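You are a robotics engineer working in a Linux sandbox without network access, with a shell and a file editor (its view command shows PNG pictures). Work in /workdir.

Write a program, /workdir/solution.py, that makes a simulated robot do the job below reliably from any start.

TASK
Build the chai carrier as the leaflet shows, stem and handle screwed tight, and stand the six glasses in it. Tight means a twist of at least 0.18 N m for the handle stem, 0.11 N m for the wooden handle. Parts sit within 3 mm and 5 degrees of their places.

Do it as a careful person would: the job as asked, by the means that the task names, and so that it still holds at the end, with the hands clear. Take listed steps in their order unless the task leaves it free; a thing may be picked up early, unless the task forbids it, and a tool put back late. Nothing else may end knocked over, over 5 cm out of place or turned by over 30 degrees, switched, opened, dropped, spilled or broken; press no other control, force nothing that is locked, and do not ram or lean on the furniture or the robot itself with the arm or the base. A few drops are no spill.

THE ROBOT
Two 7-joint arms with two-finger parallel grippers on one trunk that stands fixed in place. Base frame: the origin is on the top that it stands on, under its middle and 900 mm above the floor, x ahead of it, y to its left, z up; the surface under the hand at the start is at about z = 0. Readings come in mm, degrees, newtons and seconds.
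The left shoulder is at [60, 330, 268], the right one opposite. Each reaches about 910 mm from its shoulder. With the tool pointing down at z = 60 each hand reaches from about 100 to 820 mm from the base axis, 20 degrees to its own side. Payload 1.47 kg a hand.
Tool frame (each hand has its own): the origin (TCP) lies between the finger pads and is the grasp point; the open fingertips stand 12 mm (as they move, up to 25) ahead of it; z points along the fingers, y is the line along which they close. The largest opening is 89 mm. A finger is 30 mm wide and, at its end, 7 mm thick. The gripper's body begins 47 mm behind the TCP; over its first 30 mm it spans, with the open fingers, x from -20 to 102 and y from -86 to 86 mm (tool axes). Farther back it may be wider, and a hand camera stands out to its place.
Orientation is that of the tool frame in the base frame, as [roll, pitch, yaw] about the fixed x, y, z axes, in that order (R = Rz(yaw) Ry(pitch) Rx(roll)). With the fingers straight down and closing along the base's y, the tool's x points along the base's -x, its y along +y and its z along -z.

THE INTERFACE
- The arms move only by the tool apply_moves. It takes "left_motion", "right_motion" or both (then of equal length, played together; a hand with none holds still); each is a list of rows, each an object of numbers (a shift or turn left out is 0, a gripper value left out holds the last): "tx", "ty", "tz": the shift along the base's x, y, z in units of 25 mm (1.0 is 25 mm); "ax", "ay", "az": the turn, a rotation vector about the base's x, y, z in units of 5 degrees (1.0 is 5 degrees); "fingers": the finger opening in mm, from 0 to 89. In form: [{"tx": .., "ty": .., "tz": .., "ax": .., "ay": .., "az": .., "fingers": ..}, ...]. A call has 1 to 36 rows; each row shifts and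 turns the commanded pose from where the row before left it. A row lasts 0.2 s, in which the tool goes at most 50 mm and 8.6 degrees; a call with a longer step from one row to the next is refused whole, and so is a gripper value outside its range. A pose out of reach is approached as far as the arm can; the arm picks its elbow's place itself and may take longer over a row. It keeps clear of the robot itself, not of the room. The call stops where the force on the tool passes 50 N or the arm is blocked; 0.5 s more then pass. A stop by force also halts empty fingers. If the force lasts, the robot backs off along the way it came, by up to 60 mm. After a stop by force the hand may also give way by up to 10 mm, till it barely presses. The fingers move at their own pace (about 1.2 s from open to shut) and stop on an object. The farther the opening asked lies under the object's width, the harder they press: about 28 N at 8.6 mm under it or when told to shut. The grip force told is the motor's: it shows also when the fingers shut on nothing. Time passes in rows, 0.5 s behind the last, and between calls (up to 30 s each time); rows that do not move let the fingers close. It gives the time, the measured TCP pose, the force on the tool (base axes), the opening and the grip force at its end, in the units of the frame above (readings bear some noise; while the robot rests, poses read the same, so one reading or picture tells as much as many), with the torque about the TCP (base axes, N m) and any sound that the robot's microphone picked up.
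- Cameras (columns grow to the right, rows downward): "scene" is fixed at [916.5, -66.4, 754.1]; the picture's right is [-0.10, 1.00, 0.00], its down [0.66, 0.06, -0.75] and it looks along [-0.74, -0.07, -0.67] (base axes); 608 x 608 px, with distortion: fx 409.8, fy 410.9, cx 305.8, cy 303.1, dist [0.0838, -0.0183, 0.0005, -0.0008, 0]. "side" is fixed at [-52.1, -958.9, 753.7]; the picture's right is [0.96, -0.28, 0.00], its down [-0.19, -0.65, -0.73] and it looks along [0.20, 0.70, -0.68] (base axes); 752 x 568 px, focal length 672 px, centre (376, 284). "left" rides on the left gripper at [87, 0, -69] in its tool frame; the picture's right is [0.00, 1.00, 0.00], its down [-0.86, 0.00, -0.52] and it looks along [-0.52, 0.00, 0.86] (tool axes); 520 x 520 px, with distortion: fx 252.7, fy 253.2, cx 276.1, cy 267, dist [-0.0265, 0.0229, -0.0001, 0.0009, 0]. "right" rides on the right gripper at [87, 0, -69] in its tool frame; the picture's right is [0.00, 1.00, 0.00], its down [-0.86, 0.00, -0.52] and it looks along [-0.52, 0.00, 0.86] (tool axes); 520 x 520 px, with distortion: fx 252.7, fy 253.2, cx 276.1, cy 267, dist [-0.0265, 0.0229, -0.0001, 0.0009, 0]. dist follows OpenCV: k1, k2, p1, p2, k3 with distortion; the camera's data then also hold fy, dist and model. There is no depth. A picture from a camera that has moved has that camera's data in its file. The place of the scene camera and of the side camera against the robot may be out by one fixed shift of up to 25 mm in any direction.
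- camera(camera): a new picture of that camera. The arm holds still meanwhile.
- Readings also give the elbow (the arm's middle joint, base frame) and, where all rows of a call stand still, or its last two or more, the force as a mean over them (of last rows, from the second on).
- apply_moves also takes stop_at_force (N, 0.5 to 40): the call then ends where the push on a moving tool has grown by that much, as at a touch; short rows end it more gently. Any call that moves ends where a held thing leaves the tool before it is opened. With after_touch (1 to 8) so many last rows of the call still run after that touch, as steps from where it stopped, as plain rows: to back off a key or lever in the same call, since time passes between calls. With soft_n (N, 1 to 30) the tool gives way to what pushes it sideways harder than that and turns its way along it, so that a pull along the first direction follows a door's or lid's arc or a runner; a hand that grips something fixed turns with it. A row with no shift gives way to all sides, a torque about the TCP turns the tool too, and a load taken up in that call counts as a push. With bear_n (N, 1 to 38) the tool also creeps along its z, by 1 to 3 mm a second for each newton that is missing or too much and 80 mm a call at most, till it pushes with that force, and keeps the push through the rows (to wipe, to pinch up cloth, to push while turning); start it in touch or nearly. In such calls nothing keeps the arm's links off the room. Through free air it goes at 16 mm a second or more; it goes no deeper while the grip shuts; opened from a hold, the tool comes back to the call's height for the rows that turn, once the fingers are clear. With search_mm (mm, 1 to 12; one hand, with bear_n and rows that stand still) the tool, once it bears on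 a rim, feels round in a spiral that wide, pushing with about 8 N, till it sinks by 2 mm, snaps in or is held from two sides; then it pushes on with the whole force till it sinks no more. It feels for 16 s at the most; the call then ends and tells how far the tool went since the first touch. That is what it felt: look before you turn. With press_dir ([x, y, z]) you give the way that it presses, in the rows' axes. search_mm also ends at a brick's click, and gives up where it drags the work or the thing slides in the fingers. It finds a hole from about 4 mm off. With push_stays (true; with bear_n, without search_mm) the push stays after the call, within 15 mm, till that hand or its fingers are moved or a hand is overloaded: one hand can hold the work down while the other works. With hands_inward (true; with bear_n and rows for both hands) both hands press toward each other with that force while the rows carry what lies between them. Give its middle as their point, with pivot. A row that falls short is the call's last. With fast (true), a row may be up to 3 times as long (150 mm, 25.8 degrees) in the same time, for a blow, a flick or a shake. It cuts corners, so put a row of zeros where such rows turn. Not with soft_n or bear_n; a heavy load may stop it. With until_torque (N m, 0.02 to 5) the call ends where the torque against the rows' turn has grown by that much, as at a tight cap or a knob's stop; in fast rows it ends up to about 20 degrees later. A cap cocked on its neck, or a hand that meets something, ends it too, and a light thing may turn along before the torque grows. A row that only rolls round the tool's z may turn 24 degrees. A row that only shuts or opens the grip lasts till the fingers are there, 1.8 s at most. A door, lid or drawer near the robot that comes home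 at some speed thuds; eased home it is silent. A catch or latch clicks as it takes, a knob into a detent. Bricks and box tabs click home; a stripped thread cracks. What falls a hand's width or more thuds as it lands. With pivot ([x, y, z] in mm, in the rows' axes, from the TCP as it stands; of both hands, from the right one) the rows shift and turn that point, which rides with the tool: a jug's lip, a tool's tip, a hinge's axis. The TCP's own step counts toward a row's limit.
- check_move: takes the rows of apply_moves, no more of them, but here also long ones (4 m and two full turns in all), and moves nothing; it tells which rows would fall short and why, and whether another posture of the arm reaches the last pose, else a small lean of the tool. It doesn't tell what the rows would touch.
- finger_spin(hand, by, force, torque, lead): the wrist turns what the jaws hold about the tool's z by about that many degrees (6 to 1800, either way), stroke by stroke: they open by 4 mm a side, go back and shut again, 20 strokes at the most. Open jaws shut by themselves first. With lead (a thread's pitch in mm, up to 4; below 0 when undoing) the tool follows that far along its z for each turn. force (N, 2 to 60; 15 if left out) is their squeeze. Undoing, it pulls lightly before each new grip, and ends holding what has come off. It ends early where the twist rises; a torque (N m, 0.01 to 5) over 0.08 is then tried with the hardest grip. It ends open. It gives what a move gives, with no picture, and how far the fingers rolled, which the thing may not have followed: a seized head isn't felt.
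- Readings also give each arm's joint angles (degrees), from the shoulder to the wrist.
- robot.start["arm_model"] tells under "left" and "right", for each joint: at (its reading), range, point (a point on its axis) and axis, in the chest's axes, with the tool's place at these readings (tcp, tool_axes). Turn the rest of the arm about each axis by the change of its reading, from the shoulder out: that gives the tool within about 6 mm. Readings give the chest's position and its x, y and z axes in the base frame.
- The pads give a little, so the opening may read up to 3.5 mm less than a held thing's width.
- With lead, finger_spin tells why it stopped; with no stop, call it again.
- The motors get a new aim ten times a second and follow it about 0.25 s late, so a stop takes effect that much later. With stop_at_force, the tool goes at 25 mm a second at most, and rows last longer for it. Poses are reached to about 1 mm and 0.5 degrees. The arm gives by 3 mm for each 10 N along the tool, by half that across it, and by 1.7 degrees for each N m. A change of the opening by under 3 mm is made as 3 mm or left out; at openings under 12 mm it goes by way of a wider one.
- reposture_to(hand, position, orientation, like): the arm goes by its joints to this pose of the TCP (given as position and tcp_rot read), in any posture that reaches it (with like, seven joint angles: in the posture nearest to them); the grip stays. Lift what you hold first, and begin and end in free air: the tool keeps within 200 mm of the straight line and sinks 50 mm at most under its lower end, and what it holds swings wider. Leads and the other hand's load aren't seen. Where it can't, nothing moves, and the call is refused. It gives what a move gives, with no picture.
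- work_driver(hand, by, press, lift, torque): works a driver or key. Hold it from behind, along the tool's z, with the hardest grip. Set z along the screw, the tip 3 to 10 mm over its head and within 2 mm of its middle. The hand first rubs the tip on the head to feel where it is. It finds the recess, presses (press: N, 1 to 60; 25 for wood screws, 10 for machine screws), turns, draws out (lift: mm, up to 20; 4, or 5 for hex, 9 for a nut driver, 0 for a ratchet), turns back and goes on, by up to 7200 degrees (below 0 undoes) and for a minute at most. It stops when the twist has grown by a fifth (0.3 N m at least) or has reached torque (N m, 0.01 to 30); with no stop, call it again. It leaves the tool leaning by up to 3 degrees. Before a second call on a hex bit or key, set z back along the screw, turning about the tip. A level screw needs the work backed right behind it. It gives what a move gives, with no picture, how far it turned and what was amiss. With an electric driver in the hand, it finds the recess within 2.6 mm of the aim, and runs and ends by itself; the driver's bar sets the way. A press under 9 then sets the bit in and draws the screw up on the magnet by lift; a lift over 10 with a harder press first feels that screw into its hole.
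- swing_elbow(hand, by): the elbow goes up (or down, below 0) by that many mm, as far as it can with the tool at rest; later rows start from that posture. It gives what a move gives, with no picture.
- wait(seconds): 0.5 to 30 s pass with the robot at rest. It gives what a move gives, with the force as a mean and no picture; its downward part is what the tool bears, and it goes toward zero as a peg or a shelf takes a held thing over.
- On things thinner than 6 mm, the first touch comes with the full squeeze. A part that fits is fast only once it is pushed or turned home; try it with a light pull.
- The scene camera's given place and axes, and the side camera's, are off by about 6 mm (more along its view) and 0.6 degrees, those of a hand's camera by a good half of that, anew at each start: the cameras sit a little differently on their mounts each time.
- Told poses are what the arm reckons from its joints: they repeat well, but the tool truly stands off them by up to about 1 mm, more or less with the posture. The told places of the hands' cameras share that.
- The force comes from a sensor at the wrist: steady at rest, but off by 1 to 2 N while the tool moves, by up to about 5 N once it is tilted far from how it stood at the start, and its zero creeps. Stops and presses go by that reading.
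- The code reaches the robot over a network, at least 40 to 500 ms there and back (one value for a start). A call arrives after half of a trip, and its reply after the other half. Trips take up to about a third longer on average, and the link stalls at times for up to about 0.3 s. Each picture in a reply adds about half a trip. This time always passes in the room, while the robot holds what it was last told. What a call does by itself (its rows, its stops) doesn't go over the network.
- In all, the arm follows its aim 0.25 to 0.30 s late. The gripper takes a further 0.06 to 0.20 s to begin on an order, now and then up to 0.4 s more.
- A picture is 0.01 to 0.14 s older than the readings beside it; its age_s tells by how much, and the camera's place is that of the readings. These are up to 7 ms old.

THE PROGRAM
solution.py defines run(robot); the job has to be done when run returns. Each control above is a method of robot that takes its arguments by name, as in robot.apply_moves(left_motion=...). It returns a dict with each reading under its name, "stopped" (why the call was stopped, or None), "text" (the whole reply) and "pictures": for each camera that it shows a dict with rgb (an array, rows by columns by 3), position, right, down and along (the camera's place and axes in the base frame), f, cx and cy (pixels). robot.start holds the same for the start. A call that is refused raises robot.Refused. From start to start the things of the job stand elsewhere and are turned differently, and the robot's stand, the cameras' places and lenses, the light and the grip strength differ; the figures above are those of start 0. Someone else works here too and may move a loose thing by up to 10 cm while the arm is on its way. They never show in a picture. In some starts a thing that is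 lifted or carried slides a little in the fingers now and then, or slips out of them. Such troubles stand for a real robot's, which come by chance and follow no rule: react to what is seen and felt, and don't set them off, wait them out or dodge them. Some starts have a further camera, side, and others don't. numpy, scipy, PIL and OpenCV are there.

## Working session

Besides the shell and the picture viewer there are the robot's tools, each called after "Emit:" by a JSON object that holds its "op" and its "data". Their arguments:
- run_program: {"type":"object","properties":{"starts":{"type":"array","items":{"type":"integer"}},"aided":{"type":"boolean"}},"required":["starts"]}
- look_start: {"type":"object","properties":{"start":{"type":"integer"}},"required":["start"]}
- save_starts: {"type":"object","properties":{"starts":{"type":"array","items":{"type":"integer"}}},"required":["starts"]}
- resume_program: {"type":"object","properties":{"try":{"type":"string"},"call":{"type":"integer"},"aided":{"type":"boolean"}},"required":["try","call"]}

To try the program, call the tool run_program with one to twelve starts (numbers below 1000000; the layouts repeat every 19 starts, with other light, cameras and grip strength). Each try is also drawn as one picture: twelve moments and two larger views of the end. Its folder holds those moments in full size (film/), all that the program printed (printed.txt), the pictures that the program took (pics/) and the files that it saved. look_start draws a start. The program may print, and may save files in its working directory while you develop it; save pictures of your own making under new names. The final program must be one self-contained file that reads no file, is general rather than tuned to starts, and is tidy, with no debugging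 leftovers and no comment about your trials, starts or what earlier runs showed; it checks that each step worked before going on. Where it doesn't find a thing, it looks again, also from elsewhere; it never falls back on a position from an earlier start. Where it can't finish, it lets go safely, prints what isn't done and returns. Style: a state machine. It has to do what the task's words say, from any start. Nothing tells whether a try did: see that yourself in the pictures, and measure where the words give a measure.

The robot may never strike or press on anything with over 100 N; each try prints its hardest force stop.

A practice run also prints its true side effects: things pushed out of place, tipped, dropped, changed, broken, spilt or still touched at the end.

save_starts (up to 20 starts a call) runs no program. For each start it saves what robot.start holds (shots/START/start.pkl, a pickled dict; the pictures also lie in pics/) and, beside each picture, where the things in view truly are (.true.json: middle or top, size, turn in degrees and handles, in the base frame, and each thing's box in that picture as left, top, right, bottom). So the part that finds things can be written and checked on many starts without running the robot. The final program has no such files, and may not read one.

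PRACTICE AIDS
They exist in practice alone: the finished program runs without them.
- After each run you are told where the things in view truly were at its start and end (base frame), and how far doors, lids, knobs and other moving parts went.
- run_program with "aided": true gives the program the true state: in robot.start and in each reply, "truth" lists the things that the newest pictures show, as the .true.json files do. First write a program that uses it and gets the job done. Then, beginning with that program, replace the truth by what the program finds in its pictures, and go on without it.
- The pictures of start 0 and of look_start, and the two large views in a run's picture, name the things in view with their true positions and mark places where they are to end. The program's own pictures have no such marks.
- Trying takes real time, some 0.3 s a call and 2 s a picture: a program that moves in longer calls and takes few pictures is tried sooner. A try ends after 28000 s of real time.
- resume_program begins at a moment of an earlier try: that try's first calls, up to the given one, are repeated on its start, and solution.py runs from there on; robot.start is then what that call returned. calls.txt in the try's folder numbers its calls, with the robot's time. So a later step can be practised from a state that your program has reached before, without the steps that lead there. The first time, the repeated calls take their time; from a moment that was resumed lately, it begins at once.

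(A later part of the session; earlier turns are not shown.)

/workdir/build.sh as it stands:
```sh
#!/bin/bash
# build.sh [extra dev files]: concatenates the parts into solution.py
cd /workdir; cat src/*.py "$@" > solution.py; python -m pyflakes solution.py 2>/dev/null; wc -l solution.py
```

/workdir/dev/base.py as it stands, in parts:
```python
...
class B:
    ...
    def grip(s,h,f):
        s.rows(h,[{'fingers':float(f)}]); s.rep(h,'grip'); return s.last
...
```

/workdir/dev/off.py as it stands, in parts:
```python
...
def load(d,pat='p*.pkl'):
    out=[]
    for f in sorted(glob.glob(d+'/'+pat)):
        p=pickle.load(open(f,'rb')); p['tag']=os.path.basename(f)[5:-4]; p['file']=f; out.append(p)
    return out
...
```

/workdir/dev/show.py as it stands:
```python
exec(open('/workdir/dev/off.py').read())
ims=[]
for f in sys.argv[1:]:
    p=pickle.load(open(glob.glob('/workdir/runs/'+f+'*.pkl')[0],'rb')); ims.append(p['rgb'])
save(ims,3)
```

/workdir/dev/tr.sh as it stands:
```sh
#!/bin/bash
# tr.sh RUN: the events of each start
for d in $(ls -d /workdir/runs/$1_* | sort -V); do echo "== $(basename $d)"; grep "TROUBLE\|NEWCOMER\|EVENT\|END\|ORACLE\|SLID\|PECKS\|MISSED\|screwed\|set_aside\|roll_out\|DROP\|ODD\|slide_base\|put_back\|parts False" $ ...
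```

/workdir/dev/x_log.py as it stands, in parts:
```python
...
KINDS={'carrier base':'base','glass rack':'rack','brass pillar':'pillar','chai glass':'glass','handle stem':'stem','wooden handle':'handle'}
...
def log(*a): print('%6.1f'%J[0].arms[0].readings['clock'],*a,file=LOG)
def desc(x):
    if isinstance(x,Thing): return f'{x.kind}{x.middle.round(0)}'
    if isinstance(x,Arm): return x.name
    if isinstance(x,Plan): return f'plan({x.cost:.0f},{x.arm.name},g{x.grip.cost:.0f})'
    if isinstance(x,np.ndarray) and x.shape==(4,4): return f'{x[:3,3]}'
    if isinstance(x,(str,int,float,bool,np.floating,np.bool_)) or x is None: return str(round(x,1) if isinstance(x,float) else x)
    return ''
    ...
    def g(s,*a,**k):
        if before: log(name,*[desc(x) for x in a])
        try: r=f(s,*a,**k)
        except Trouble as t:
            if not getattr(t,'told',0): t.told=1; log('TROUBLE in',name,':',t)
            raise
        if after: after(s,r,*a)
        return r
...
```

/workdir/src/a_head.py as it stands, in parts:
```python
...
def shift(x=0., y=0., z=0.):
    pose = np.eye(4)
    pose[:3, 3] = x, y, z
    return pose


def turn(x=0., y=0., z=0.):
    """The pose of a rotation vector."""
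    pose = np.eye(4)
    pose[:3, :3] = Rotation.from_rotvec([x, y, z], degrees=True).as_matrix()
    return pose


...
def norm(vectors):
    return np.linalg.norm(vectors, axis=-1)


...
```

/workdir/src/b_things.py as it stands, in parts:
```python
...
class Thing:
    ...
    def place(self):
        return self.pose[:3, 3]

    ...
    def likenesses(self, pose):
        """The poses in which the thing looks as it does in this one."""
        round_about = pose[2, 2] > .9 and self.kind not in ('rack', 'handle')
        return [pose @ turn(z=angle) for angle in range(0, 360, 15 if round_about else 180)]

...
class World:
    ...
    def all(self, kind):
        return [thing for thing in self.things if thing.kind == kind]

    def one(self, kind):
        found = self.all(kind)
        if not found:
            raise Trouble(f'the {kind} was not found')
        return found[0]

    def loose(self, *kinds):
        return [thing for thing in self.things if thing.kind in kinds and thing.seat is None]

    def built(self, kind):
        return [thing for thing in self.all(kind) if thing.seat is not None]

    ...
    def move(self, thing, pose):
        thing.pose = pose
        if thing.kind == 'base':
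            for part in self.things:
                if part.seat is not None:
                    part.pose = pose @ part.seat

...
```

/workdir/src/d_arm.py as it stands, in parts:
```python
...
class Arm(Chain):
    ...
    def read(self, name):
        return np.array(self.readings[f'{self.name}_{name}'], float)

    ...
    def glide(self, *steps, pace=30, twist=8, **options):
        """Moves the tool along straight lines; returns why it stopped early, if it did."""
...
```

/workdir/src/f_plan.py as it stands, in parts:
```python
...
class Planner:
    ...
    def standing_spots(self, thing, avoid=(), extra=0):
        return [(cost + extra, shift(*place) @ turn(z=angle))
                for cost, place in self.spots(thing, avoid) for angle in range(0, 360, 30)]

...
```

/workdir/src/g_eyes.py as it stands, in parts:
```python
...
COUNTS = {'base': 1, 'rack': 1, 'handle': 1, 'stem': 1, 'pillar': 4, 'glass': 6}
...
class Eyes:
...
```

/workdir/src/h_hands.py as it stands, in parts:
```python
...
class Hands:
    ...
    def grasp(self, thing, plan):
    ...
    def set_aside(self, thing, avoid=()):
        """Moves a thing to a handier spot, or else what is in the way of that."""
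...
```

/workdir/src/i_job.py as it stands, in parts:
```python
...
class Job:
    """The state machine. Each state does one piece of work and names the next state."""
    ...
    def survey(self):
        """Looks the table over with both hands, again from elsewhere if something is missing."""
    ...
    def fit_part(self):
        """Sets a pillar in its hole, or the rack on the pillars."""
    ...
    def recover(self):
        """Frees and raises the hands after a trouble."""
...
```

```bash
cd /workdir && cat > dev/x_hd.py <<'EOF'
# ---- recovery drill: drops the handle, a glass and a pillar, and gets each back
_fp=Eyes.find_parts
def _f(s,views):
    r=_fp(s,views); T={}
    for f in range(N[0]-len(views),N[0]):
        try:
            for t in pickle.load(open(f'p{f:03d}_sweep.pkl','rb'))['truth'] or []:
                if t['name'] in KINDS: T[t['name'],tuple(t['centre'])]=t
        except OSError: pass
    for t in T.values():
        k=KINDS[t['name']]; m=[x for x in s.world.all(k)]; d=min([norm(x.middle-t['centre']) for x in m]+[999])
        if d>4.5 or t['tilt']>4 and k!='stem': log('  ODD',k,t['centre'],'yaw',t['yaw'],'tilt',t['tilt'],'miss %.0f'%d,'pic',N[0]-1)
    return r
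Eyes.find_parts=_f
def run(robot):
    j=J[0]=Job(robot); w=j.world; H=j.hands; j.survey()
    rng=np.random.default_rng(int(abs(robot.start['left_position'][0]*977+robot.start['left_position'][1]*131)))
    def drop(thing,tilt,h,angle):
        plan=j.planner.plan(thing,j.planner.standing_spots(thing) if thing.kind!='pillar' else [(0,p) for p in thing.likenesses(thing.pose)],(0,15,-15))
        if not plan: log('no plan to drop',desc(thing)); return
        a=plan.arm; H.grasp(thing,plan); a.move(shift(z=3)@a.aim,shift(z=20)@a.aim,pace=6); a.move(shift(z=h-20)@a.aim)
        v=turn(z=angle)[:3,0]*tilt; p=a.aim[:3,3]; before=a.aim
        a.glide(shift(*p)@turn(*v)@shift(*-p)@a.aim); log('DROP',desc(thing),'h %.0f'%h); a.load=None; a.glide(a.grip.opening); a.glide(shift(z=60)@before)
        j.recover(); j.survey()
    def mend(kind):
        for _ in range(6):
            bad=[t for t in w.loose(kind) if not t.upright]
            if len(w.all(kind))<COUNTS[kind]: log('RESULT',kind,'not found'); return False
            if not bad: log('RESULT',kind,'ok'); return True
            try:
                if kind=='pillar':
                    keep=[t for t in w.loose('pillar') if t.upright]; w.things=[t for t in w.things if t not in keep]; w.things+=[Thing('pillar',t.pose) for t in keep]
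                    for t in w.things:
                        if t.kind=='pillar' and t.upright and t.seat is None: t.kind='other'
                    try: j.fit_part()
                    finally:
                        for t in w.things:
                            if t.kind=='other': t.kind='pillar'
                else:
                    H.set_aside(bad[0])
                    if bad[0].upright: j.survey()
            except Trouble as t:
                log('TROUBLE',t)
                try: j.recover(); j.survey()
                except Trouble as t: log('TROUBLE again',t)
        log('RESULT',kind,'FAILED'); return False
    try:
        for _ in range(2):
            drop(w.one('handle'),rng.uniform(12,25),rng.uniform(35,70),rng.uniform(0,360))
            if not mend('handle'): break
        drop(max(w.loose('glass'),key=lambda g:g.place[0]),20,rng.uniform(35,70),90+rng.normal()*25); mend('glass')
        drop(max(w.loose('pillar'),key=lambda g:g.place[1]),6,rng.uniform(35,70),rng.uniform(0,360)); mend('pillar')
    except Trouble as t: log('TROUBLE top',t)
    log('END')
EOF
./build.sh dev/x_log.py dev/x_hd.py; sed -i 's/TROUBLE\\|NEWCOMER/RESULT\\|TROUBLE\\|NEWCOMER/' dev/tr.sh
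```

```text
1783 solution.py
```

Emit:
{"op": "run_program", "data": {"starts": [112,123], "aided": true}}

```text
start 112: the program ran to its end; ended at 465 s after 272 calls; force stops 0; side effects: none; picture: runs/033_start112/film.png
truly, at the start (base frame, mm): carrier base middle [254.0, -256.0, 39.0], turned -88.0 degrees; glass rack middle [145.0, -587.0, 23.0], turned -60.0 degrees; brass pillar middle [377.0, -436.0, 36.0], turned 89.0 degrees; brass pillar middle [377.0, -476.0, 36.0], turned 89.0 degrees; brass pillar middle [377.0, -516.0, 36.0], turned 89.0 degrees; brass pillar middle [376.0, -556.0, 36.0], turned 89.0 degrees; chai glass middle [92.0, -198.0, 43.0], turned -150.0 degrees; chai glass middle [258.0, -64.0, 43.0], turned 12.0 degrees; chai glass middle [273.0, 43.0, 43.0], turned 103.0 degrees; chai glass middle [354.0, -52.0, 43.0], turned 140.0 degrees; chai glass middle [338.0, 133.0, 43.0], turned 34.0 degrees; chai glass middle [133.0, 27.0, 43.0], turned 140.0 degrees; handle stem middle [125.0, -84.0, 13.0], turned 52.0 degrees; wooden handle middle [376.0, -608.0, 32.0], turned -1.0 degrees; leaflet middle [529.0, -69.0, 133.0], turned -90.0 degrees; spray bottle trigger middle [718.0, -144.0, 225.0], turned to -0.0 degrees (shut 0.0, open 20.0)
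truly, at the end (base frame, mm): carrier base middle [254.0, -256.0, 39.0], turned -88.0 degrees; glass rack middle [145.0, -587.0, 23.0], turned -60.0 degrees; brass pillar middle [179.0, -141.0, 36.0], turned -82.0 degrees; brass pillar middle [377.0, -476.0, 36.0], turned 90.0 degrees; brass pillar middle [377.0, -516.0, 36.0], turned 89.0 degrees; brass pillar middle [376.0, -556.0, 36.0], turned 89.0 degrees; chai glass middle [92.0, -198.0, 43.0], turned -150.0 degrees; chai glass middle [301.0, 245.0, 43.0], turned 9.0 degrees; chai glass middle [231.0, 165.0, 43.0], turned 18.0 degrees; chai glass middle [245.0, 45.0, 43.0], turned 109.0 degrees; chai glass middle [338.0, 133.0, 43.0], turned 34.0 degrees; chai glass middle [133.0, 27.0, 43.0], turned 140.0 degrees; handle stem middle [125.0, -84.0, 13.0], turned 52.0 degrees; wooden handle middle [376.0, -608.0, 32.0], turned -1.0 degrees; leaflet middle [529.0, -69.0, 133.0], turned -90.0 degrees; plate rest middle [145.0, -587.0, 10.0], turned -60.0 degrees
truly, parts that move: spray bottle trigger turns from 0 (shut) to 20 (open) degrees: -0 at the start, -0 to -0 on the way, -0 at the end

start 123: the program ran to its end; ended at 310 s after 180 calls; force stops 0; side effects: none; picture: runs/033_start123/film.png
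truly, at the start (base frame, mm): carrier base middle [258.0, -252.0, 39.0], turned 179.0 degrees; glass rack middle [221.0, -543.0, 23.0], turned -100.0 degrees; brass pillar middle [429.0, -380.0, 36.0], turned 90.0 degrees; brass pillar middle [429.0, -420.0, 36.0], turned 90.0 degrees; brass pillar middle [429.0, -460.0, 36.0], turned 90.0 degrees; brass pillar middle [429.0, -500.0, 36.0], turned 90.0 degrees; chai glass middle [132.0, 160.0, 43.0], turned 144.0 degrees; chai glass middle [306.0, -88.0, 43.0], turned -178.0 degrees; chai glass middle [389.0, 22.0, 43.0], turned 69.0 degrees; chai glass middle [254.0, 70.0, 43.0], turned 167.0 degrees; chai glass middle [406.0, 233.0, 43.0], turned 172.0 degrees; chai glass middle [108.0, -1.0, 43.0], turned 133.0 degrees; handle stem middle [213.0, -114.0, 13.0], turned -14.0 degrees; wooden handle middle [429.0, -552.0, 32.0], turned 0.0 degrees; leaflet middle [578.0, -67.0, 133.0], turned -94.0 degrees; parts board middle [429.0, -470.0, 12.0], turned -90.0 degrees
truly, at the end (base frame, mm): carrier base middle [258.0, -252.0, 39.0], turned 179.0 degrees; glass rack middle [221.0, -543.0, 23.0], turned -100.0 degrees; brass pillar middle [141.0, -177.0, 36.0], turned 160.0 degrees; brass pillar middle [429.0, -420.0, 36.0], turned 90.0 degrees; brass pillar middle [429.0, -460.0, 36.0], turned 90.0 degrees; brass pillar middle [429.0, -500.0, 36.0], turned 90.0 degrees; chai glass middle [132.0, 160.0, 43.0], turned 144.0 degrees; chai glass middle [306.0, -88.0, 43.0], turned -178.0 degrees; chai glass middle [389.0, 22.0, 43.0], turned 69.0 degrees; chai glass middle [254.0, 70.0, 43.0], turned 167.0 degrees; chai glass middle [260.0, 181.0, 43.0], turned 114.0 degrees; chai glass middle [108.0, -1.0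, 43.0], turned 133.0 degrees; handle stem middle [213.0, -114.0, 13.0], turned -14.0 degrees; wooden handle middle [429.0, -552.0, 32.0], turned 0.0 degrees; plate rest middle [221.0, -543.0, 10.0], turned -100.0 degrees; leaflet middle [578.0, -67.0, 133.0], turned -94.0 degrees
```

```bash
cd /workdir; dev/tr.sh 033 170; for s in 112 123; do grep -m4 "follow\|parts" runs/033_start$s/log.txt | cut -c1-200; done
```

```text
== 033_start112
  59.8 RESULT handle ok
  59.8 RESULT handle ok
  83.6 DROP glass[355. -53.  42.] h 67
 126.0   ODD glass [287.0, -22.0, 24.0] yaw 85.0 tilt 85 miss 2 pic 18
 126.0 set_aside glass[286. -22.  24.]
 159.9 set_aside glass[286. -22.  24.]
 182.1   lowered 11.2 SLID [-0.2 -0.1] F [ 0.4 -0.9  0.8]
 185.7 set_aside glass[286. -22.  24.]
 256.6 RESULT glass ok
 275.4 DROP pillar[ 378. -437.   36.] h 37
 318.5   ODD pillar [359.0, -460.0, 23.0] yaw 155.0 tilt 90 miss 2 pic 37
 332.4 TROUBLE in grasp : the hand is stopped on its way down to the pillar
 332.4 TROUBLE the hand is stopped on its way down to the pillar
 377.4   ODD pillar [359.0, -460.0, 23.0] yaw 155.0 tilt 90 miss 1 pic 44
 377.4 set_aside pillar[ 360. -459.   23.]
 464.8 RESULT pillar ok
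 464.8 END
   refusals: 0
== 033_start123
  60.9 RESULT handle ok
  60.9 RESULT handle ok
  87.6 DROP glass[408. 234.  42.] h 56
 129.0   ODD glass [389.0, 150.0, 25.0] yaw 175.0 tilt 85 miss 1 pic 18
 129.0 set_aside glass[390. 150.  24.]
 206.2 RESULT glass ok
 225.2 DROP pillar[ 428. -380.   36.] h 62
 267.1   ODD pillar [450.0, -403.0, 23.0] yaw 23.0 tilt 90 miss 1 pic 33
 310.2 RESULT pillar ok
 310.2 END
   refusals: 0
  52.9   follow base[ 254. -256.   39.] moved [-0.2 -0.1] true-est [ 0.4 -0.   0. ] yaw -88.0 est 91.8 tilt 0 score 0.65 seen 1.00
  59.8   parts True base[ 255. -257.   39.] rack[ 144. -588.   23.] handle[ 376. -610.   32.] stem[125. -84.  13.]_ pillar[ 376. -558.   36.] pillar[ 378. -438.   36.] pillar[ 376. -518.   36.] pillar
  73.0   follow glass[354. -52.  42.] moved [ 1.  -1.5] true-est [-1.   1.5  0.5] yaw 140.0 est -8.7 tilt 0 score 0.40 seen 1.00
 107.6   follow base[ 255. -257.   39.] moved [-0.8  1.5] true-est [ 0.2 -0.2  0. ] yaw -88.0 est 91.8 tilt 0 score 0.71 seen 1.00
  54.0   follow base[ 260. -251.   39.] moved [-0.1 -0.1] true-est [-1.5 -0.6  0. ] yaw 179.0 est -1.1 tilt 0 score 0.56 seen 1.00
  60.9   parts True base[ 257. -252.   39.] rack[ 221. -544.   23.] handle[ 429. -553.   32.] stem[ 213. -114.   13.]_ pillar[ 429. -501.   36.] pillar[ 429. -461.   36.] pillar[ 429. -420.   36.] pil
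  77.3   follow glass[407. 234.  42.] moved [0.6 0.6] true-est [-2.1 -1.2  0.5] yaw 172.0 est 10.1 tilt 0 score 0.44 seen 1.00
 109.1   follow base[ 257. -252.   39.] moved [2.5 0.1] true-est [-1.7 -0.1 -0. ] yaw 179.0 est -1.1 tilt 0 score 0.72 seen 1.00
```

```bash
cd /workdir; sed -n '/126.0 set_aside/,/256.6/p' runs/033_start112/log.txt | cut -c1-170; sed -n '/318.5   ODD/,/END/p' runs/033_start112/log.txt | cut -c1-170 | grep -v "parts\|base\["; awk '$1>326 && $1<334' runs/033_start112/moves.txt | cut -c1-220; python dev/show.py 033_start112/p038 033_start112/p045 033_start112/p046
```

```text
 126.0 set_aside glass[286. -22.  24.]
 126.0 grasp glass[269.  50.  42.] plan(30,right,g0)
 136.5   picture 19 grasp
 136.5   follow glass[269.  50.  42.] moved [ 0.9 -0.7] true-est [-0.9  0.1  0.5] yaw 100.0 est 8.0 tilt 0 score 0.31 seen 1.00
 142.7   grasped w 57.2 hold [-0.6  0.  76.4] F [ 0.2 -0.6  0.9] q [ 57.7   7.6   3.3 135.6  -0.5  36.9 -21.4]
 150.0   picture 20 carry
 156.2   lowered 0.6  [0.1 0.6] F [0.4 0.2 0.6]
 159.9 set_aside glass[286. -22.  24.]
 159.9 grasp glass[257. -67.  42.] plan(40,right,g0)
 164.7   picture 21 grasp
 164.7   follow glass[257. -67.  42.] moved [0.2 0.6] true-est [-0.2  0.8  0.5] yaw 12.0 est -7.2 tilt 0 score 0.34 seen 1.00
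 171.4   grasped w 56.5 hold [ 0.2  0.  76.9] F [ 0.1 -0.5  0.4] q [ 51.1 -10.4   2.3 156.7   0.5  33.9 -14.9]
 177.4   picture 22 carry
 182.1   lowered 11.2 SLID [-0.2 -0.1] F [ 0.4 -0.9  0.8]
 185.7 set_aside glass[286. -22.  24.]
 185.7 grasp glass[286. -22.  24.] plan(48,right,g8)
 190.8   picture 23 grasp
 190.8   follow glass[286. -22.  24.] moved [1.6 0.2] true-est [ 0.   0.3 -0.4] yaw 85.0 est -30.2 tilt 85 score 0.56 seen 1.00
 197.9   grasped w 56.8 hold [57.4  0.  37.4] F [ 0.4 -0.4  1. ] q [ 61.8   9.9   4.6 143.1 -42.6  37.9 133.3]
 205.6   picture 24 carry
 211.9   lowered 0.3  [0.8 0.6] F [ 0.6 -1.   0.3]
 215.7 survey
 236.1   follow base[ 255. -257.   39.] moved [-0.6  1.2] true-est [ 0.1 -0.3  0. ] yaw -88.0 est 91.8 tilt 0 score 0.71 seen 1.00
 256.6   follow base[ 254. -256.   39.] moved [ 0.5 -1.1] true-est [-0.4  0.8  0. ] yaw -88.0 est 91.7 tilt 0 score 0.71 seen 1.00
 318.5   ODD pillar [359.0, -460.0, 23.0] yaw 155.0 tilt 90 miss 2 pic 37
 318.5 fit_part
 318.5 grasp pillar[ 360. -459.   23.] plan(107,right,g8)
 328.4   picture 38 grasp
 328.4   follow pillar[ 360. -459.   23.] moved [-1.3 -1.7] true-est [-0.2  0.8  0. ] yaw 155.0 est -115.5 tilt 90 score 0.62 seen 1.00
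 332.4 TROUBLE in grasp : the hand is stopped on its way down to the pillar
 332.4 TROUBLE the hand is stopped on its way down to the pillar
 332.4 recover
 335.9 survey
 377.4   ODD pillar [359.0, -460.0, 23.0] yaw 155.0 tilt 90 miss 1 pic 44
 377.4 fit_part
 377.4 set_aside pillar[ 360. -459.   23.]
 377.4 grasp pillar[ 360. -459.   23.] plan(96,right,g22)
 391.5   picture 45 grasp
 391.5   follow pillar[ 360. -459.   23.] moved [ 0.  -1.9] true-est [-0.9  0.9  0. ] yaw 155.0 est -114.9 tilt 90 score 0.79 seen 1.00
 397.7   grasped w 14.0 hold [45.1  0.  20.3] F [ 0.3 -0.2  0.4] q [-21.1  -3.9   0.1 157.8   0.2  26.2  93.8]
 407.2   picture 46 carry
 413.5   lowered -0.0  [0.7 0. ] F [-0.1 -0.5  1.1]
 417.1 fit_part
 417.1 grasp pillar[365. -15.   7.] plan(27,left,g0)
 434.5   picture 47 grasp
 434.5   follow pillar[365. -15.   7.] moved [ 0.6 -1. ] true-est [ 0.5  1.  -0. ] yaw -30.0 est -139.5 tilt 90 score 0.65 seen 1.00
 441.4   grasped w 13.5 hold [25.1  0.  59. ] F [ 1.3 -0.4  0.3] q [ 67.3  38.3   0.2 102.  -35.7  74.5 148.4]
 450.4   picture 48 carry
 456.3   lowered 0.7  [-0.1 -0.3] F [-0.7  0.9  0. ]
 460.1   inserted off [0. 0.] F [-0.7  0.7 -0.4] T [-0.04, -0.12, 0.13]
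 464.8   picture 49 confirm
 464.8   shows pillar[ 178. -140.   36.] True score 0.44 [-0.   0.2  0. ] true-est [ 0.6 -1.1  0. ] yaw -82.0 est -163.1 tilt 180
 464.8 RESULT pillar ok
 464.8 END
 326.1 reposture_to right 0 {} [ 301.7 -240.5  326.2] w 27.5 F [ 0.5 -0.5  0.5] T [0.06, 0.07, -0.02] q [  14.9  -22.6    0.3  121.6    5.2  104.8 -123.2]  
 328.4 reposture_to right 0 {} [ 370.  -438.9  180.1] w 27.5 F [ 0.3 -0.2  0.4] T [0.02, 0.01, -0.04] q [ -2.2 -15.7   0.5 143.2 -29.7  68.  -52.1]  
 330.3 apply_moves right 4 {} [ 369.7 -441.1   89.4] w 27.5 F [ 0.3 -0.2  0.6] T [0.03, 0.01, -0.04] q [ -3.7  -3.7  -0.3 147.9 -35.5  53.5 -42.6]  
 332.4 apply_moves right 9 {'stop_at_force': 7} [ 370.3 -441.3   71.8] w 27.5 F [0.3 0.1 1.2] T [0.0, 0.03, -0.05] q [ -4.   -0.7  -0.5 148.3 -37.4  50.6 -40.4] stopped in row 6 (right hand): the force on the tool change
```

View /tmp/m.png

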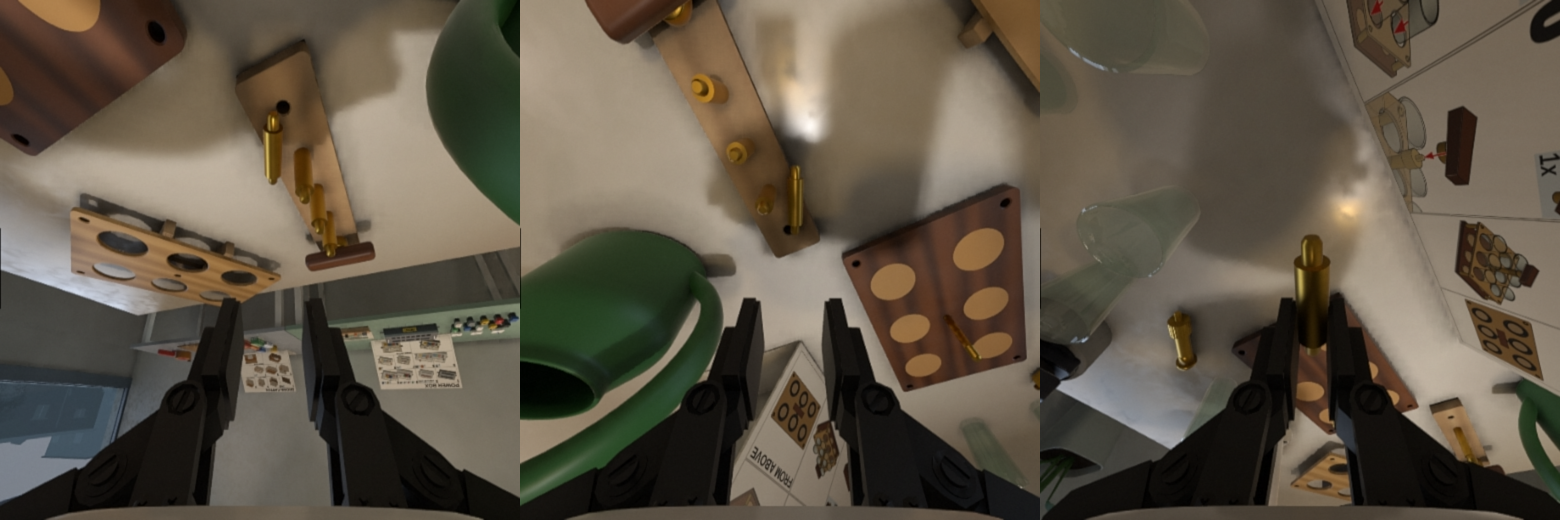

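```bash
cd /workdir && python - <<'EOF'
p='dev/x_hd.py'; s=open(p).read()
a=s.index("    try:\n        for _ in range(2):")
s=s[:a]+'''    try:
        state=j.clear_site
        while len(w.built('pillar'))<4:
            try: state=state()
            except Trouble as t: state=j.recover
        for _ in range(3):
            drop(w.one('handle'),rng.uniform(12,25),rng.uniform(35,70),rng.uniform(0,360))
            if not mend('handle'): break
        drop(max(w.loose('glass'),key=lambda g:g.place[0]),20,rng.uniform(35,70),-90+rng.normal()*25); mend('glass')
    except Trouble as t: log('TROUBLE top',t)
    log('END')
'''
open(p,'w').write(s)
EOF
./build.sh dev/x_log.py dev/x_hd.py
```

```text
1786 solution.py
```

Emit:
{"op": "run_program", "data": {"starts": [112,123,134,109], "aided": true}}

```text
start 112: the program ran to its end; ended at 1026 s after 599 calls; force stops 0; side effects: none; picture: runs/034_start112/film.png
truly, at the start (base frame, mm): carrier base middle [254.0, -256.0, 39.0], turned -88.0 degrees; glass rack middle [145.0, -587.0, 23.0], turned -60.0 degrees; brass pillar middle [377.0, -436.0, 36.0], turned 89.0 degrees; brass pillar middle [377.0, -476.0, 36.0], turned 89.0 degrees; brass pillar middle [377.0, -516.0, 36.0], turned 89.0 degrees; brass pillar middle [376.0, -556.0, 36.0], turned 89.0 degrees; chai glass middle [92.0, -198.0, 43.0], turned -150.0 degrees; chai glass middle [258.0, -64.0, 43.0], turned 12.0 degrees; chai glass middle [273.0, 43.0, 43.0], turned 103.0 degrees; chai glass middle [354.0, -52.0, 43.0], turned 140.0 degrees; chai glass middle [338.0, 133.0, 43.0], turned 34.0 degrees; chai glass middle [133.0, 27.0, 43.0], turned 140.0 degrees; handle stem middle [125.0, -84.0, 13.0], turned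 52.0 degrees; wooden handle middle [376.0, -608.0, 32.0], turned -1.0 degrees; leaflet middle [529.0, -69.0, 133.0], turned -90.0 degrees; spray bottle trigger middle [718.0, -144.0, 225.0], turned to -0.0 degrees (shut 0.0, open 20.0)
truly, at the end (base frame, mm): carrier base middle [316.0, -246.0, 39.0], turned -88.0 degrees; glass rack middle [145.0, -587.0, 23.0], turned -60.0 degrees; brass pillar middle [240.0, -130.0, 36.0], turned -98.0 degrees; brass pillar middle [385.0, -126.0, 36.0], turned -13.0 degrees; brass pillar middle [392.0, -362.0, 36.0], turned 169.0 degrees; brass pillar middle [248.0, -366.0, 36.0], turned -122.0 degrees; chai glass middle [92.0, -198.0, 43.0], turned -150.0 degrees; chai glass middle [258.0, -64.0, 43.0], turned 12.0 degrees; chai glass middle [267.0, 49.0, 43.0], turned 101.0 degrees; chai glass middle [366.0, -16.0, 43.0], turned 116.0 degrees; chai glass middle [338.0, 133.0, 43.0], turned 34.0 degrees; chai glass middle [133.0, 27.0, 43.0], turned 140.0 degrees; handle stem middle [260.0, 194.0, 45.0], turned -141.0 degrees; wooden handle middle [291.0, 331.0, 16.0], turned 150.0 degrees; leaflet middle [529.0, -69.0, 133.0], turned -90.0 degrees; spray bottle trigger middle [718.0, -144.0, 225.0], turned to -0.0 degrees (shut 0.0, open 20.0)
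truly, parts that move: spray bottle trigger turns from 0 (shut) to 20 (open) degrees: -0 at the start, -0 to -0 on the way, -0 at the end

start 123: the program ran to its end; ended at 913 s after 542 calls; force stops 0; side effects: none; picture: runs/034_start123/film.png
truly, at the start (base frame, mm): carrier base middle [258.0, -252.0, 39.0], turned 179.0 degrees; glass rack middle [221.0, -543.0, 23.0], turned -100.0 degrees; brass pillar middle [429.0, -380.0, 36.0], turned 90.0 degrees; brass pillar middle [429.0, -420.0, 36.0], turned 90.0 degrees; brass pillar middle [429.0, -460.0, 36.0], turned 90.0 degrees; brass pillar middle [429.0, -500.0, 36.0], turned 90.0 degrees; chai glass middle [132.0, 160.0, 43.0], turned 144.0 degrees; chai glass middle [306.0, -88.0, 43.0], turned -178.0 degrees; chai glass middle [389.0, 22.0, 43.0], turned 69.0 degrees; chai glass middle [254.0, 70.0, 43.0], turned 167.0 degrees; chai glass middle [406.0, 233.0, 43.0], turned 172.0 degrees; chai glass middle [108.0, -1.0, 43.0], turned 133.0 degrees; handle stem middle [213.0, -114.0, 13.0], turned -14.0 degrees; wooden handle middle [429.0, -552.0, 32.0], turned 0.0 degrees; leaflet middle [578.0, -67.0, 133.0], turned -94.0 degrees; parts board middle [429.0, -470.0, 12.0], turned -90.0 degrees
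truly, at the end (base frame, mm): carrier base middle [294.0, -249.0, 39.0], turned -161.0 degrees; glass rack middle [221.0, -543.0, 23.0], turned -100.0 degrees; brass pillar middle [381.0, -143.0, 36.0], turned 173.0 degrees; brass pillar middle [428.0, -278.0, 36.0], turned 36.0 degrees; brass pillar middle [206.0, -356.0, 36.0], turned -172.0 degrees; brass pillar middle [158.0, -221.0, 36.0], turned -81.0 degrees; chai glass middle [132.0, 160.0, 43.0], turned 144.0 degrees; chai glass middle [306.0, -88.0, 43.0], turned -178.0 degrees; chai glass middle [389.0, 22.0, 43.0], turned 69.0 degrees; chai glass middle [254.0, 70.0, 43.0], turned 167.0 degrees; chai glass middle [351.0, 119.0, 43.0], turned -59.0 degrees; chai glass middle [108.0, -1.0, 43.0], turned 133.0 degrees; handle stem middle [245.0, 179.0, 45.0], turned 59.0 degrees; wooden handle middle [180.0, -101.0, 16.0], turned -118.0 degrees; leaflet middle [578.0, -67.0, 133.0], turned -94.0 degrees
truly, parts that move: spray bottle trigger turns from 0 (shut) to 20 (open) degrees: -0 at the start, -0 to -0 on the way, -0 at the end

start 134: the program ran to its end; ended at 359 s after 224 calls; force stops 0; side effects: cc grip is still touched; picture: runs/034_start134/film.png
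truly, at the start (base frame, mm): carrier base middle [206.0, -33.0, 39.0], turned -173.0 degrees; glass rack middle [222.0, -336.0, 23.0], turned -91.0 degrees; brass pillar middle [429.0, -180.0, 36.0], turned 90.0 degrees; brass pillar middle [429.0, -220.0, 36.0], turned 90.0 degrees; brass pillar middle [429.0, -260.0, 36.0], turned 90.0 degrees; brass pillar middle [429.0, -300.0, 36.0], turned 90.0 degrees; chai glass middle [396.0, 75.0, 43.0], turned 90.0 degrees; chai glass middle [301.0, 186.0, 43.0], turned -166.0 degrees; chai glass middle [186.0, 291.0, 43.0], turned 4.0 degrees; chai glass middle [387.0, 257.0, 43.0], turned 81.0 degrees; chai glass middle [375.0, 359.0, 43.0], turned 23.0 degrees; chai glass middle [275.0, 308.0, 43.0], turned 96.0 degrees; handle stem middle [110.0, 147.0, 13.0], turned 11.0 degrees; wooden handle middle [429.0, -352.0, 32.0], turned 0.0 degrees; leaflet middle [586.0, 226.0, 133.0], turned -85.0 degrees; spray bottle trigger middle [767.0, 106.0, 225.0], turned to -0.0 degrees (shut 0.0, open 20.0)
truly, at the end (base frame, mm): carrier base middle [218.0, -34.0, 39.0], turned 179.0 degrees; glass rack middle [222.0, -336.0, 23.0], turned -91.0 degrees; brass pillar middle [334.0, -109.0, 36.0], turned 152.0 degrees; brass pillar middle [338.0, 35.0, 36.0], turned 90.0 degrees; brass pillar middle [101.0, 40.0, 36.0], turned -19.0 degrees; brass pillar middle [98.0, -103.0, 36.0], turned 178.0 degrees; chai glass middle [396.0, 75.0, 43.0], turned 90.0 degrees; chai glass middle [301.0, 186.0, 43.0], turned -166.0 degrees; chai glass middle [186.0, 291.0, 43.0], turned 4.0 degrees; chai glass middle [387.0, 257.0, 43.0], turned 81.0 degrees; chai glass middle [375.0, 359.0, 43.0], turned 23.0 degrees; chai glass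 middle [275.0, 308.0, 43.0], turned 96.0 degrees; handle stem middle [199.0, 135.0, 45.0], turned -55.0 degrees; wooden handle middle [461.0, -308.0, 28.0], turned -42.0 degrees; parts board middle [429.0, -268.0, 12.0], turned -91.0 degrees; watering can middle [650.0, -220.0, 105.0], turned 160.0 degrees
truly, parts that move: spray bottle trigger turns from 0 (shut) to 20 (open) degrees: -0 at the start, -0 to -0 on the way, -0 at the end

start 109: the program ran to its end; ended at 655 s after 325 calls; force stops 0; side effects: none; picture: runs/034_start109/film.png
truly, at the start (base frame, mm): carrier base middle [276.0, -99.0, 39.0], turned -92.0 degrees; glass rack middle [262.0, -394.0, 23.0], turned -98.0 degrees; brass pillar middle [429.0, -280.0, 36.0], turned 90.0 degrees; brass pillar middle [429.0, -320.0, 36.0], turned 90.0 degrees; brass pillar middle [429.0, -360.0, 36.0], turned 90.0 degrees; brass pillar middle [429.0, -400.0, 36.0], turned 90.0 degrees; chai glass middle [333.0, 246.0, 43.0], turned 14.0 degrees; chai glass middle [193.0, 105.0, 43.0], turned 94.0 degrees; chai glass middle [406.0, 115.0, 43.0], turned -90.0 degrees; chai glass middle [420.0, -127.0, 43.0], turned 14.0 degrees; chai glass middle [422.0, 255.0, 43.0], turned 99.0 degrees; chai glass middle [109.0, 84.0, 43.0], turned -90.0 degrees; handle stem middle [113.0, -85.0, 13.0], turned -94.0 degrees; wooden handle middle [429.0, -452.0, 32.0], turned 0.0 degrees; leaflet middle [593.0, 65.0, 133.0], turned -87.0 degrees; parts board middle [429.0, -370.0, 12.0], turned -90.0 degrees
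truly, at the end (base frame, mm): carrier base middle [275.0, -100.0, 39.0], turned -92.0 degrees; glass rack middle [261.0, -396.0, 23.0], turned -96.0 degrees; brass pillar middle [343.0, -221.0, 36.0], turned 75.0 degrees; brass pillar middle [350.0, 15.0, 36.0], turned 78.0 degrees; brass pillar middle [207.0, 20.0, 36.0], turned -138.0 degrees; brass pillar middle [199.0, -216.0, 36.0], turned -108.0 degrees; chai glass middle [333.0, 246.0, 43.0], turned 14.0 degrees; chai glass middle [425.0, -29.0, 43.0], turned 59.0 degrees; chai glass middle [406.0, 115.0, 43.0], turned -90.0 degrees; chai glass middle [420.0, -127.0, 43.0], turned 14.0 degrees; chai glass middle [422.0, 255.0, 43.0], turned 99.0 degrees; chai glass middle [109.0, 84.0, 43.0], turned -90.0 degrees; handle stem middle [109.0, -89.0, 45.0], turned -54.0 degrees; wooden handle middle [233.0, 223.0, 16.0], turned -60.0 degrees; leaflet middle [593.0, 65.0, 133.0], turned -87.0 degrees
truly, parts that move: spray bottle trigger turns from 0 (shut) to 20 (open) degrees: -0 at the start, -0 to -0 on the way, -0 at the end
```

```bash
cd /workdir; dev/tr.sh 034 150
```

```text
== 034_start109
  76.4 set_aside stem[114. -85.  13.]
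 129.1 set_aside stem[305. 135.  13.]
 362.8 DROP handle[ 429. -452.   32.] h 65
 416.2   ODD handle [385.0, -500.0, 12.0] yaw -31.0 tilt 93 miss 1 pic 34
 416.2 set_aside handle[ 385. -501.   11.]
 416.2 roll_out handle[ 385. -501.   11.]
 424.8   picture 35 roll_out
 439.3 set_aside handle[ 385. -525.   11.]
 479.4 set_aside handle[ 385. -525.   11.]
 492.3 TROUBLE in grasp : the handle is not where it was
 492.3 TROUBLE the handle is not where it was
 539.3   ODD handle [383.0, -549.0, 12.0] yaw -31.0 tilt 93 miss 2 pic 44
 539.3 set_aside handle[ 384. -550.   11.]
 636.0 RESULT handle ok
 654.9 TROUBLE in grasp : the fingers have no proper grip on the handle
 654.9 TROUBLE top the fingers have no proper grip on the handle
 654.9 END
   refusals: 0
== 034_start112
  60.3 slide_base [ 314.7 -245.3    0. ]
  85.8 set_aside stem[125. -84.  13.]
 195.6   PECKS [0.3 1.2]
 286.9 DROP handle[ 376. -610.   32.] h 56
 329.8   ODD handle [378.0, -569.0, 28.0] yaw 11.0 tilt 93 miss 2 pic 33
 329.8 set_aside handle[ 378. -571.   27.]
 365.3   lowered 4.6 SLID [-0.6  0.1] F [0.5 0.  1.1]
 369.5 set_aside handle[350. 263.  11.]
 408.4 set_aside handle[320. 293.  11.]
 476.6 RESULT handle ok
 504.4 DROP handle[305. 346.  16.] h 38
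 544.0   ODD handle [286.0, 297.0, 12.0] yaw 176.0 tilt 93 miss 2 pic 52
 544.0 set_aside handle[285. 297.  11.]
 588.6 set_aside handle[305. 368.  11.]
 652.9 RESULT handle ok
 676.2 DROP handle[306. 285.  16.] h 51
 723.6   ODD handle [242.0, 285.0, 12.0] yaw 139.0 tilt 93 miss 1 pic 69
 723.6 set_aside handle[241. 285.  11.]
 769.3 set_aside handle[320. 293.  11.]
 839.4 RESULT handle ok
 869.6 DROP glass[353. -52.  42.] h 68
 911.7   ODD glass [334.0, 15.0, 25.0] yaw -143.0 tilt 85 miss 1 pic 86
 911.7 set_aside glass[333.  15.  24.]
 947.9 set_aside glass[365. 240.  24.]
 984.6   lowered 2.7 SLID [ 0.1 -0.1] F [ 0.8 -0.5  0.8]
1025.5 RESULT glass ok
1025.5 END
   refusals: 0
== 034_start123
  61.8 slide_base [ 292.7 -251.8   -0. ]
  95.0 set_aside stem[ 213. -113.   13.]
 156.2   lowered 16.4 SLID [-0.6 -0.2] F [0.  0.8 0.7]
 210.9 TROUBLE in fit_part : the right hand cannot get there
 210.9 put_back right
 353.8 DROP handle[ 429. -551.   32.] h 67
 397.9   ODD handle [426.0, -516.0, 28.0] yaw -2.0 tilt 93 miss 1 pic 41
 397.9 set_aside handle[ 426. -516.   27.]
 439.5 set_aside handle[ 104. -102.   11.]
 482.6   lowered 3.0 SLID [ 0.5 -0.3] F [-0.2  0.3  0.3]
 518.2 RESULT handle ok
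 548.3 DROP handle[186. -91.  16.] h 41
 586.8   ODD handle [251.0, -106.0, 12.0] yaw 72.0 tilt 93 miss 1 pic 58
 586.8 set_aside handle[ 252. -107.   11.]
 630.0 set_aside handle[302. 309.  11.]
 661.2   lowered 7.1 SLID [0.6 0.1] F [0.1 0.1 0.2]
 699.4 RESULT handle ok
 730.2 DROP handle[ 171. -105.   16.] h 41
 770.8 RESULT handle ok
 797.8 DROP glass[408. 234.  42.] h 70
 838.2   ODD glass [383.0, 312.0, 25.0] yaw -160.0 tilt 85 miss 2 pic 82
 838.2 set_aside glass[385. 313.  24.]
 912.4 RESULT glass ok
 912.4 END
   refusals: 0
== 034_start134
  62.8 slide_base [217.6 -32.6   0. ]
  96.3 set_aside stem[111. 146.  13.]
 236.0   PECKS [ 1.  -0.6]
 275.4   PECKS [-0.3 -1.2]
 296.0 DROP handle[ 429. -350.   32.] h 64
 337.3   ODD handle [454.0, -312.0, 28.0] yaw -42.0 tilt 106 miss 5 pic 33
 337.3 RESULT handle ok
 358.9 TROUBLE in grasp : the fingers have no proper grip on the handle
 358.9 TROUBLE top the fingers have no proper grip on the handle
 358.9 END
   refusals: 0
```

```bash
cd /workdir; sed -n '/539.3 set_aside/,$p' runs/034_start109/log.txt | grep -v "base\[" | cut -c1-170; tail -4 runs/034_start109/moves.txt | cut -c1-170; echo; sed -n '/337.3/,$p' runs/034_start134/log.txt | grep -v "base\[" | cut -c1-170;  echo; awk '$1>165 && $1<250' runs/034_start123/log.txt | cut -c1-170; awk '$1>188 && $1<225' runs/034_start123/moves.txt | cut -c1-170;
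```

```text
 539.3 set_aside handle[ 384. -550.   11.]
 539.3 grasp handle[ 384. -550.   11.] plan(63,right,g0)
 550.7   picture 45 grasp
 550.7   follow handle[ 384. -550.   11.] moved [-0.9  0.2] true-est [0.3 1.  0.8] yaw -31.0 est -120.8 tilt 93 score 0.81 seen 1.00
 559.4   grasped w 80.0 hold [ 2.9  0.  31.7] F [ 0.1 -0.5  0.6] q [ -61.6   35.3   -1.1  119.6   51.    78.3 -158.5]
 573.5   picture 46 carry
 581.7   lowered 1.7  [ 0.3 -0.2] F [-0.6 -0.5  0. ]
 585.8 survey
 636.0 RESULT handle ok
 636.0 grasp handle[276. 136.  16.] plan(29,right,g0)
 647.0   picture 53 grasp
 647.0   follow handle[276. 136.  16.] moved [-0.5 -1.8] true-est [0.5 0.9 0. ] yaw -60.0 est 30.3 tilt 0 score 0.74 seen 1.00
 654.9 TROUBLE in grasp : the fingers have no proper grip on the handle
 654.9 TROUBLE top the fingers have no proper grip on the handle
 654.9 END
 647.0 reposture_to right 0 {} [275.4 136.5 230.5] w 43.5 F [ 0.1 -0.6 -0.2] T [0.09, 0.0, 0.0] q [ 62.4   8.5   2.9 106.2  -0.4  65.5 -55.2]  
 650.4 apply_moves right 7 {} [275.8 134.3  72.5] w 43.5 F [-0.2 -0.4 -0.1] T [0.06, -0.05, -0.01] q [ 64.5  20.4   0.6 118.   -0.2  41.8 -55. ]  
 653.2 apply_moves right 9 {'stop_at_force': 7} [275.6 134.3  30.1] w 43.5 F [-0.2 -0.2 -0.2] T [0.02, -0.03, 0.0] q [ 64.1  25.5   0.9 118.7  -0.5  35.9 -54.8]  
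 654.9 apply_moves right 1 {} [275.6 134.1  30.1] w 13.4 F [ 0.  -0.5 -0.1] T [0.07, 0.0, 0.0] q [ 64.1  25.5   0.9 118.8  -0.5  35.9 -54.8]  

 337.3   ODD handle [454.0, -312.0, 28.0] yaw -42.0 tilt 106 miss 5 pic 33
 337.3 RESULT handle ok
 337.3 grasp handle[ 455. -309.   32.] plan(105,right,g0)
 343.7   picture 34 grasp
 343.7   follow handle[ 455. -309.   32.] moved [2.1 4. ] true-est [-3.  -6.7 -4. ] yaw -42.0 est 48.2 tilt 106 score 0.46 seen 1.00
 358.9 TROUBLE in grasp : the fingers have no proper grip on the handle
 358.9 TROUBLE top the fingers have no proper grip on the handle
 358.9 END

 168.5   picture 18 grasp
 168.5   follow pillar[ 428. -421.   36.] moved [0.1 0.8] true-est [ 1.1 -0.2  0. ] yaw 90.0 est -43.9 tilt 0 score 0.67 seen 1.00
 174.4   grasped w 14.1 hold [ 0.   0.  48.8] F [0.8 0.8 0.3] q [-13.3   2.2  -0.4 147.7   0.2  30.1  60.2]
 182.5   picture 19 carry
 182.5   follow base[ 292. -250.   39.] moved [0.5 0.9] true-est [ 1.1 -1.1  0. ] yaw -161.0 est 19.3 tilt 0 score 0.76 seen 0.66
 188.4   lowered 0.6  [0.5 0.2] F [0.4 0.6 0.5]
 191.9   inserted off [0. 0.] F [1.8 0.  0. ] T [-0.1, 0.08, 0.0]
 196.4   picture 20 confirm
 196.4   follow base[ 293. -249.   39.] moved [-0.2 -0.3] true-est [ 1.3 -0.8  0. ] yaw -161.0 est 19.3 tilt 0 score 0.73 seen 0.66
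 196.4   shows pillar[ 428. -278.   36.] True score 0.45 [-0.2  0.2  0. ] true-est [0.1 0.1 0. ] yaw 36.0 est 49.3 tilt 0
 196.4 fit_part
 196.4 grasp pillar[ 428. -461.   36.] plan(63,right,g15)
 202.1   picture 21 grasp
 202.1   follow pillar[ 428. -461.   36.] moved [-0.6  0.9] true-est [ 1.1 -0.2  0. ] yaw 90.0 est -18.7 tilt 0 score 0.66 seen 1.00
 207.8   grasped w 13.7 hold [12.6  0.  46.9] F [1.2 0.6 0.5] q [-24.2   3.7   0.4 146.5  29.9  30.5  74. ]
 210.9 TROUBLE in fit_part : the right hand cannot get there
 210.9 recover
 210.9 put_back right
 212.3   picture 22 carry
 218.4   lowered -0.1  [ 0.3 -0.3] F [0.4 0.5 0.7]
 221.9   inserted off [0. 0.] F [ 1.1  0.3 -0.2] T [-0.08, 0.18, 0.02]
 229.3 survey
 246.5   follow base[ 293. -249.   39.] moved [ 3.4 -0.3] true-est [-2.1 -0.5  0. ] yaw -161.0 est 19.4 tilt 0 score 0.69 seen 1.00
 188.4 apply_moves right 7 {'stop_at_force': 3} [ 421.8 -271.8   65.4] w 14.1 F [0.4 0.6 0.5] T [-0.1, 0.09, 0.0] q [  5.8  -1.7   3.4 149.8   0.1  31.9 139.7] stopped in
 189.2 apply_moves right 1 {} [ 421.3 -271.9   68.6] w 14.1 F [ 0.3  0.2 -0.5] T [-0.04, 0.07, 0.0] q [  5.8  -2.3   3.4 149.8   0.2  32.5 139.7]  
 191.9 apply_moves right 10 {} [ 428.5 -278.    62.6] w 14.1 F [1.8 0.  0. ] T [-0.1, 0.08, 0.0] q [  5.3  -0.3   2.8 148.8  -0.1  31.3 138.8]  
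 193.1 apply_moves right 3 {} [ 428.4 -278.    55.6] w 14.1 F [0.4 0.2 2. ] T [-0.05, 0.13, 0.0] q [  5.2   1.    2.8 148.9  -0.2  30.1 138.8]  
 195.0 apply_moves right 4 {} [ 427.5 -277.8   78.7] w 27.6 F [0.8 0.3 0.1] T [-0.04, 0.13, -0.01] q [  5.3  -3.    2.9 148.4   0.2  34.6 138.6]  
 196.4 apply_moves right 4 {} [ 427.7 -278.3  180.1] w 27.6 F [0.8 0.3 0.1] T [-0.06, 0.14, -0.01] q [  5.  -15.6   3.  141.4   1.   54.2 137.9]  
 198.5 apply_moves right 1 {} [ 427.8 -278.3  180.1] w 27.6 F [0.6 0.5 0.5] T [-0.09, 0.11, -0.02] q [  5.  -15.5   3.  141.3   0.9  54.2 137.9]  
 200.2 reposture_to right 0 {} [ 376.7 -391.8  348.9] w 27.6 F [0.7 0.6 0.3] T [-0.1, 0.13, -0.01] q [-12.2 -30.1   0.7 125.    0.6  85.  137.2]  
 202.1 reposture_to right 0 {} [ 428.8 -461.3  180.1] w 27.6 F [0.7 0.6 0.6] T [-0.1, 0.11, 0.02] q [-26.1 -11.7  -0.8 138.6  18.4  54.3  79.8]  
 203.9 apply_moves right 4 {} [ 428.  -460.5   97.2] w 27.6 F [1.1 0.7 0.4] T [-0.13, 0.19, 0.03] q [-24.9  -3.1  -0.2 145.5  24.6  37.8  79.2]  
 206.4 apply_moves right 9 {'stop_at_force': 7} [ 427.6 -459.6   54.6] w 27.6 F [0.9 0.9 0.5] T [-0.16, 0.14, 0.01] q [-24.2   3.7   0.4 146.5  29.9  30.5  74. ]  
 207.8 apply_moves right 1 {} [ 427.7 -459.7   54.7] w 13.7 F [1.2 0.6 0.5] T [-0.15, 0.11, 0.01] q [-24.2   3.7   0.4 146.5  29.9  30.5  74. ]  
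 209.5 apply_moves right 5 {} [ 427.9 -459.7   74.6] w 13.7 F [ 0.9  0.8 -0.6] T [-0.13, 0.15, 0.02] q [-24.2   0.4  -0.1 146.2  27.1  33.8  76.7]  
 210.9 apply_moves right 4 {} [ 427.4 -460.4  179.3] w 13.7 F [ 0.9  1.  -0.9] T [-0.13, 0.15, 0.0] q [-25.7 -13.1  -0.9 140.4  18.6  52.2  85.9]  
 212.3 reposture_to right 0 {} [ 427.7 -460.2  179.8] w 13.7 F [ 0.7  0.7 -0.6] T [-0.11, 0.13, 0.0] q [-25.6 -13.1  -0.9 140.4  18.6  52.2  86. ]  
 214.2 apply_moves right 4 {} [ 420.1 -454.7  112.6] w 13.7 F [ 0.7  0.5 -0.2] T [-0.07, 0.13, 0.02] q [-24.2  -7.1  -0.9 146.8  23.   40.2  81.1]  
 216.5 apply_moves right 8 {'stop_at_force': 3} [ 420.8 -454.6   72.3] w 13.7 F [ 0.8  0.2 -0.2] T [-0.05, 0.15, 0.03] q [-23.2  -0.7  -0.8 148.   27.7  33.2  76.4]  
 218.4 apply_moves right 7 {'stop_at_force': 3} [ 420.7 -455.    64.5] w 13.7 F [0.4 0.5 0.7] T [-0.09, 0.13, 0.01] q [-23.1   0.7  -0.8 148.1  28.7  31.8  75.4] stopped 
 219.2 apply_moves right 1 {} [ 420.4 -454.7   67.5] w 13.7 F [ 0.8  0.4 -0.2] T [-0.06, 0.14, 0.02] q [-23.1   0.1  -0.8 148.1  28.3  32.3  75.8]  
 221.9 apply_moves right 10 {} [ 427.7 -459.5   61.1] w 13.7 F [ 1.1  0.3 -0.2] T [-0.08, 0.18, 0.02] q [-23.2   2.7  -0.9 146.3  28.9  31.8  74.5]  
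 223.2 apply_moves right 3 {} [ 427.8 -459.6   54.6] w 13.7 F [-0.2  0.7  3.2] T [-0.06, 0.21, 0.02] q [-23.1   3.8  -0.8 146.3  29.9  30.8  73.6]  
```

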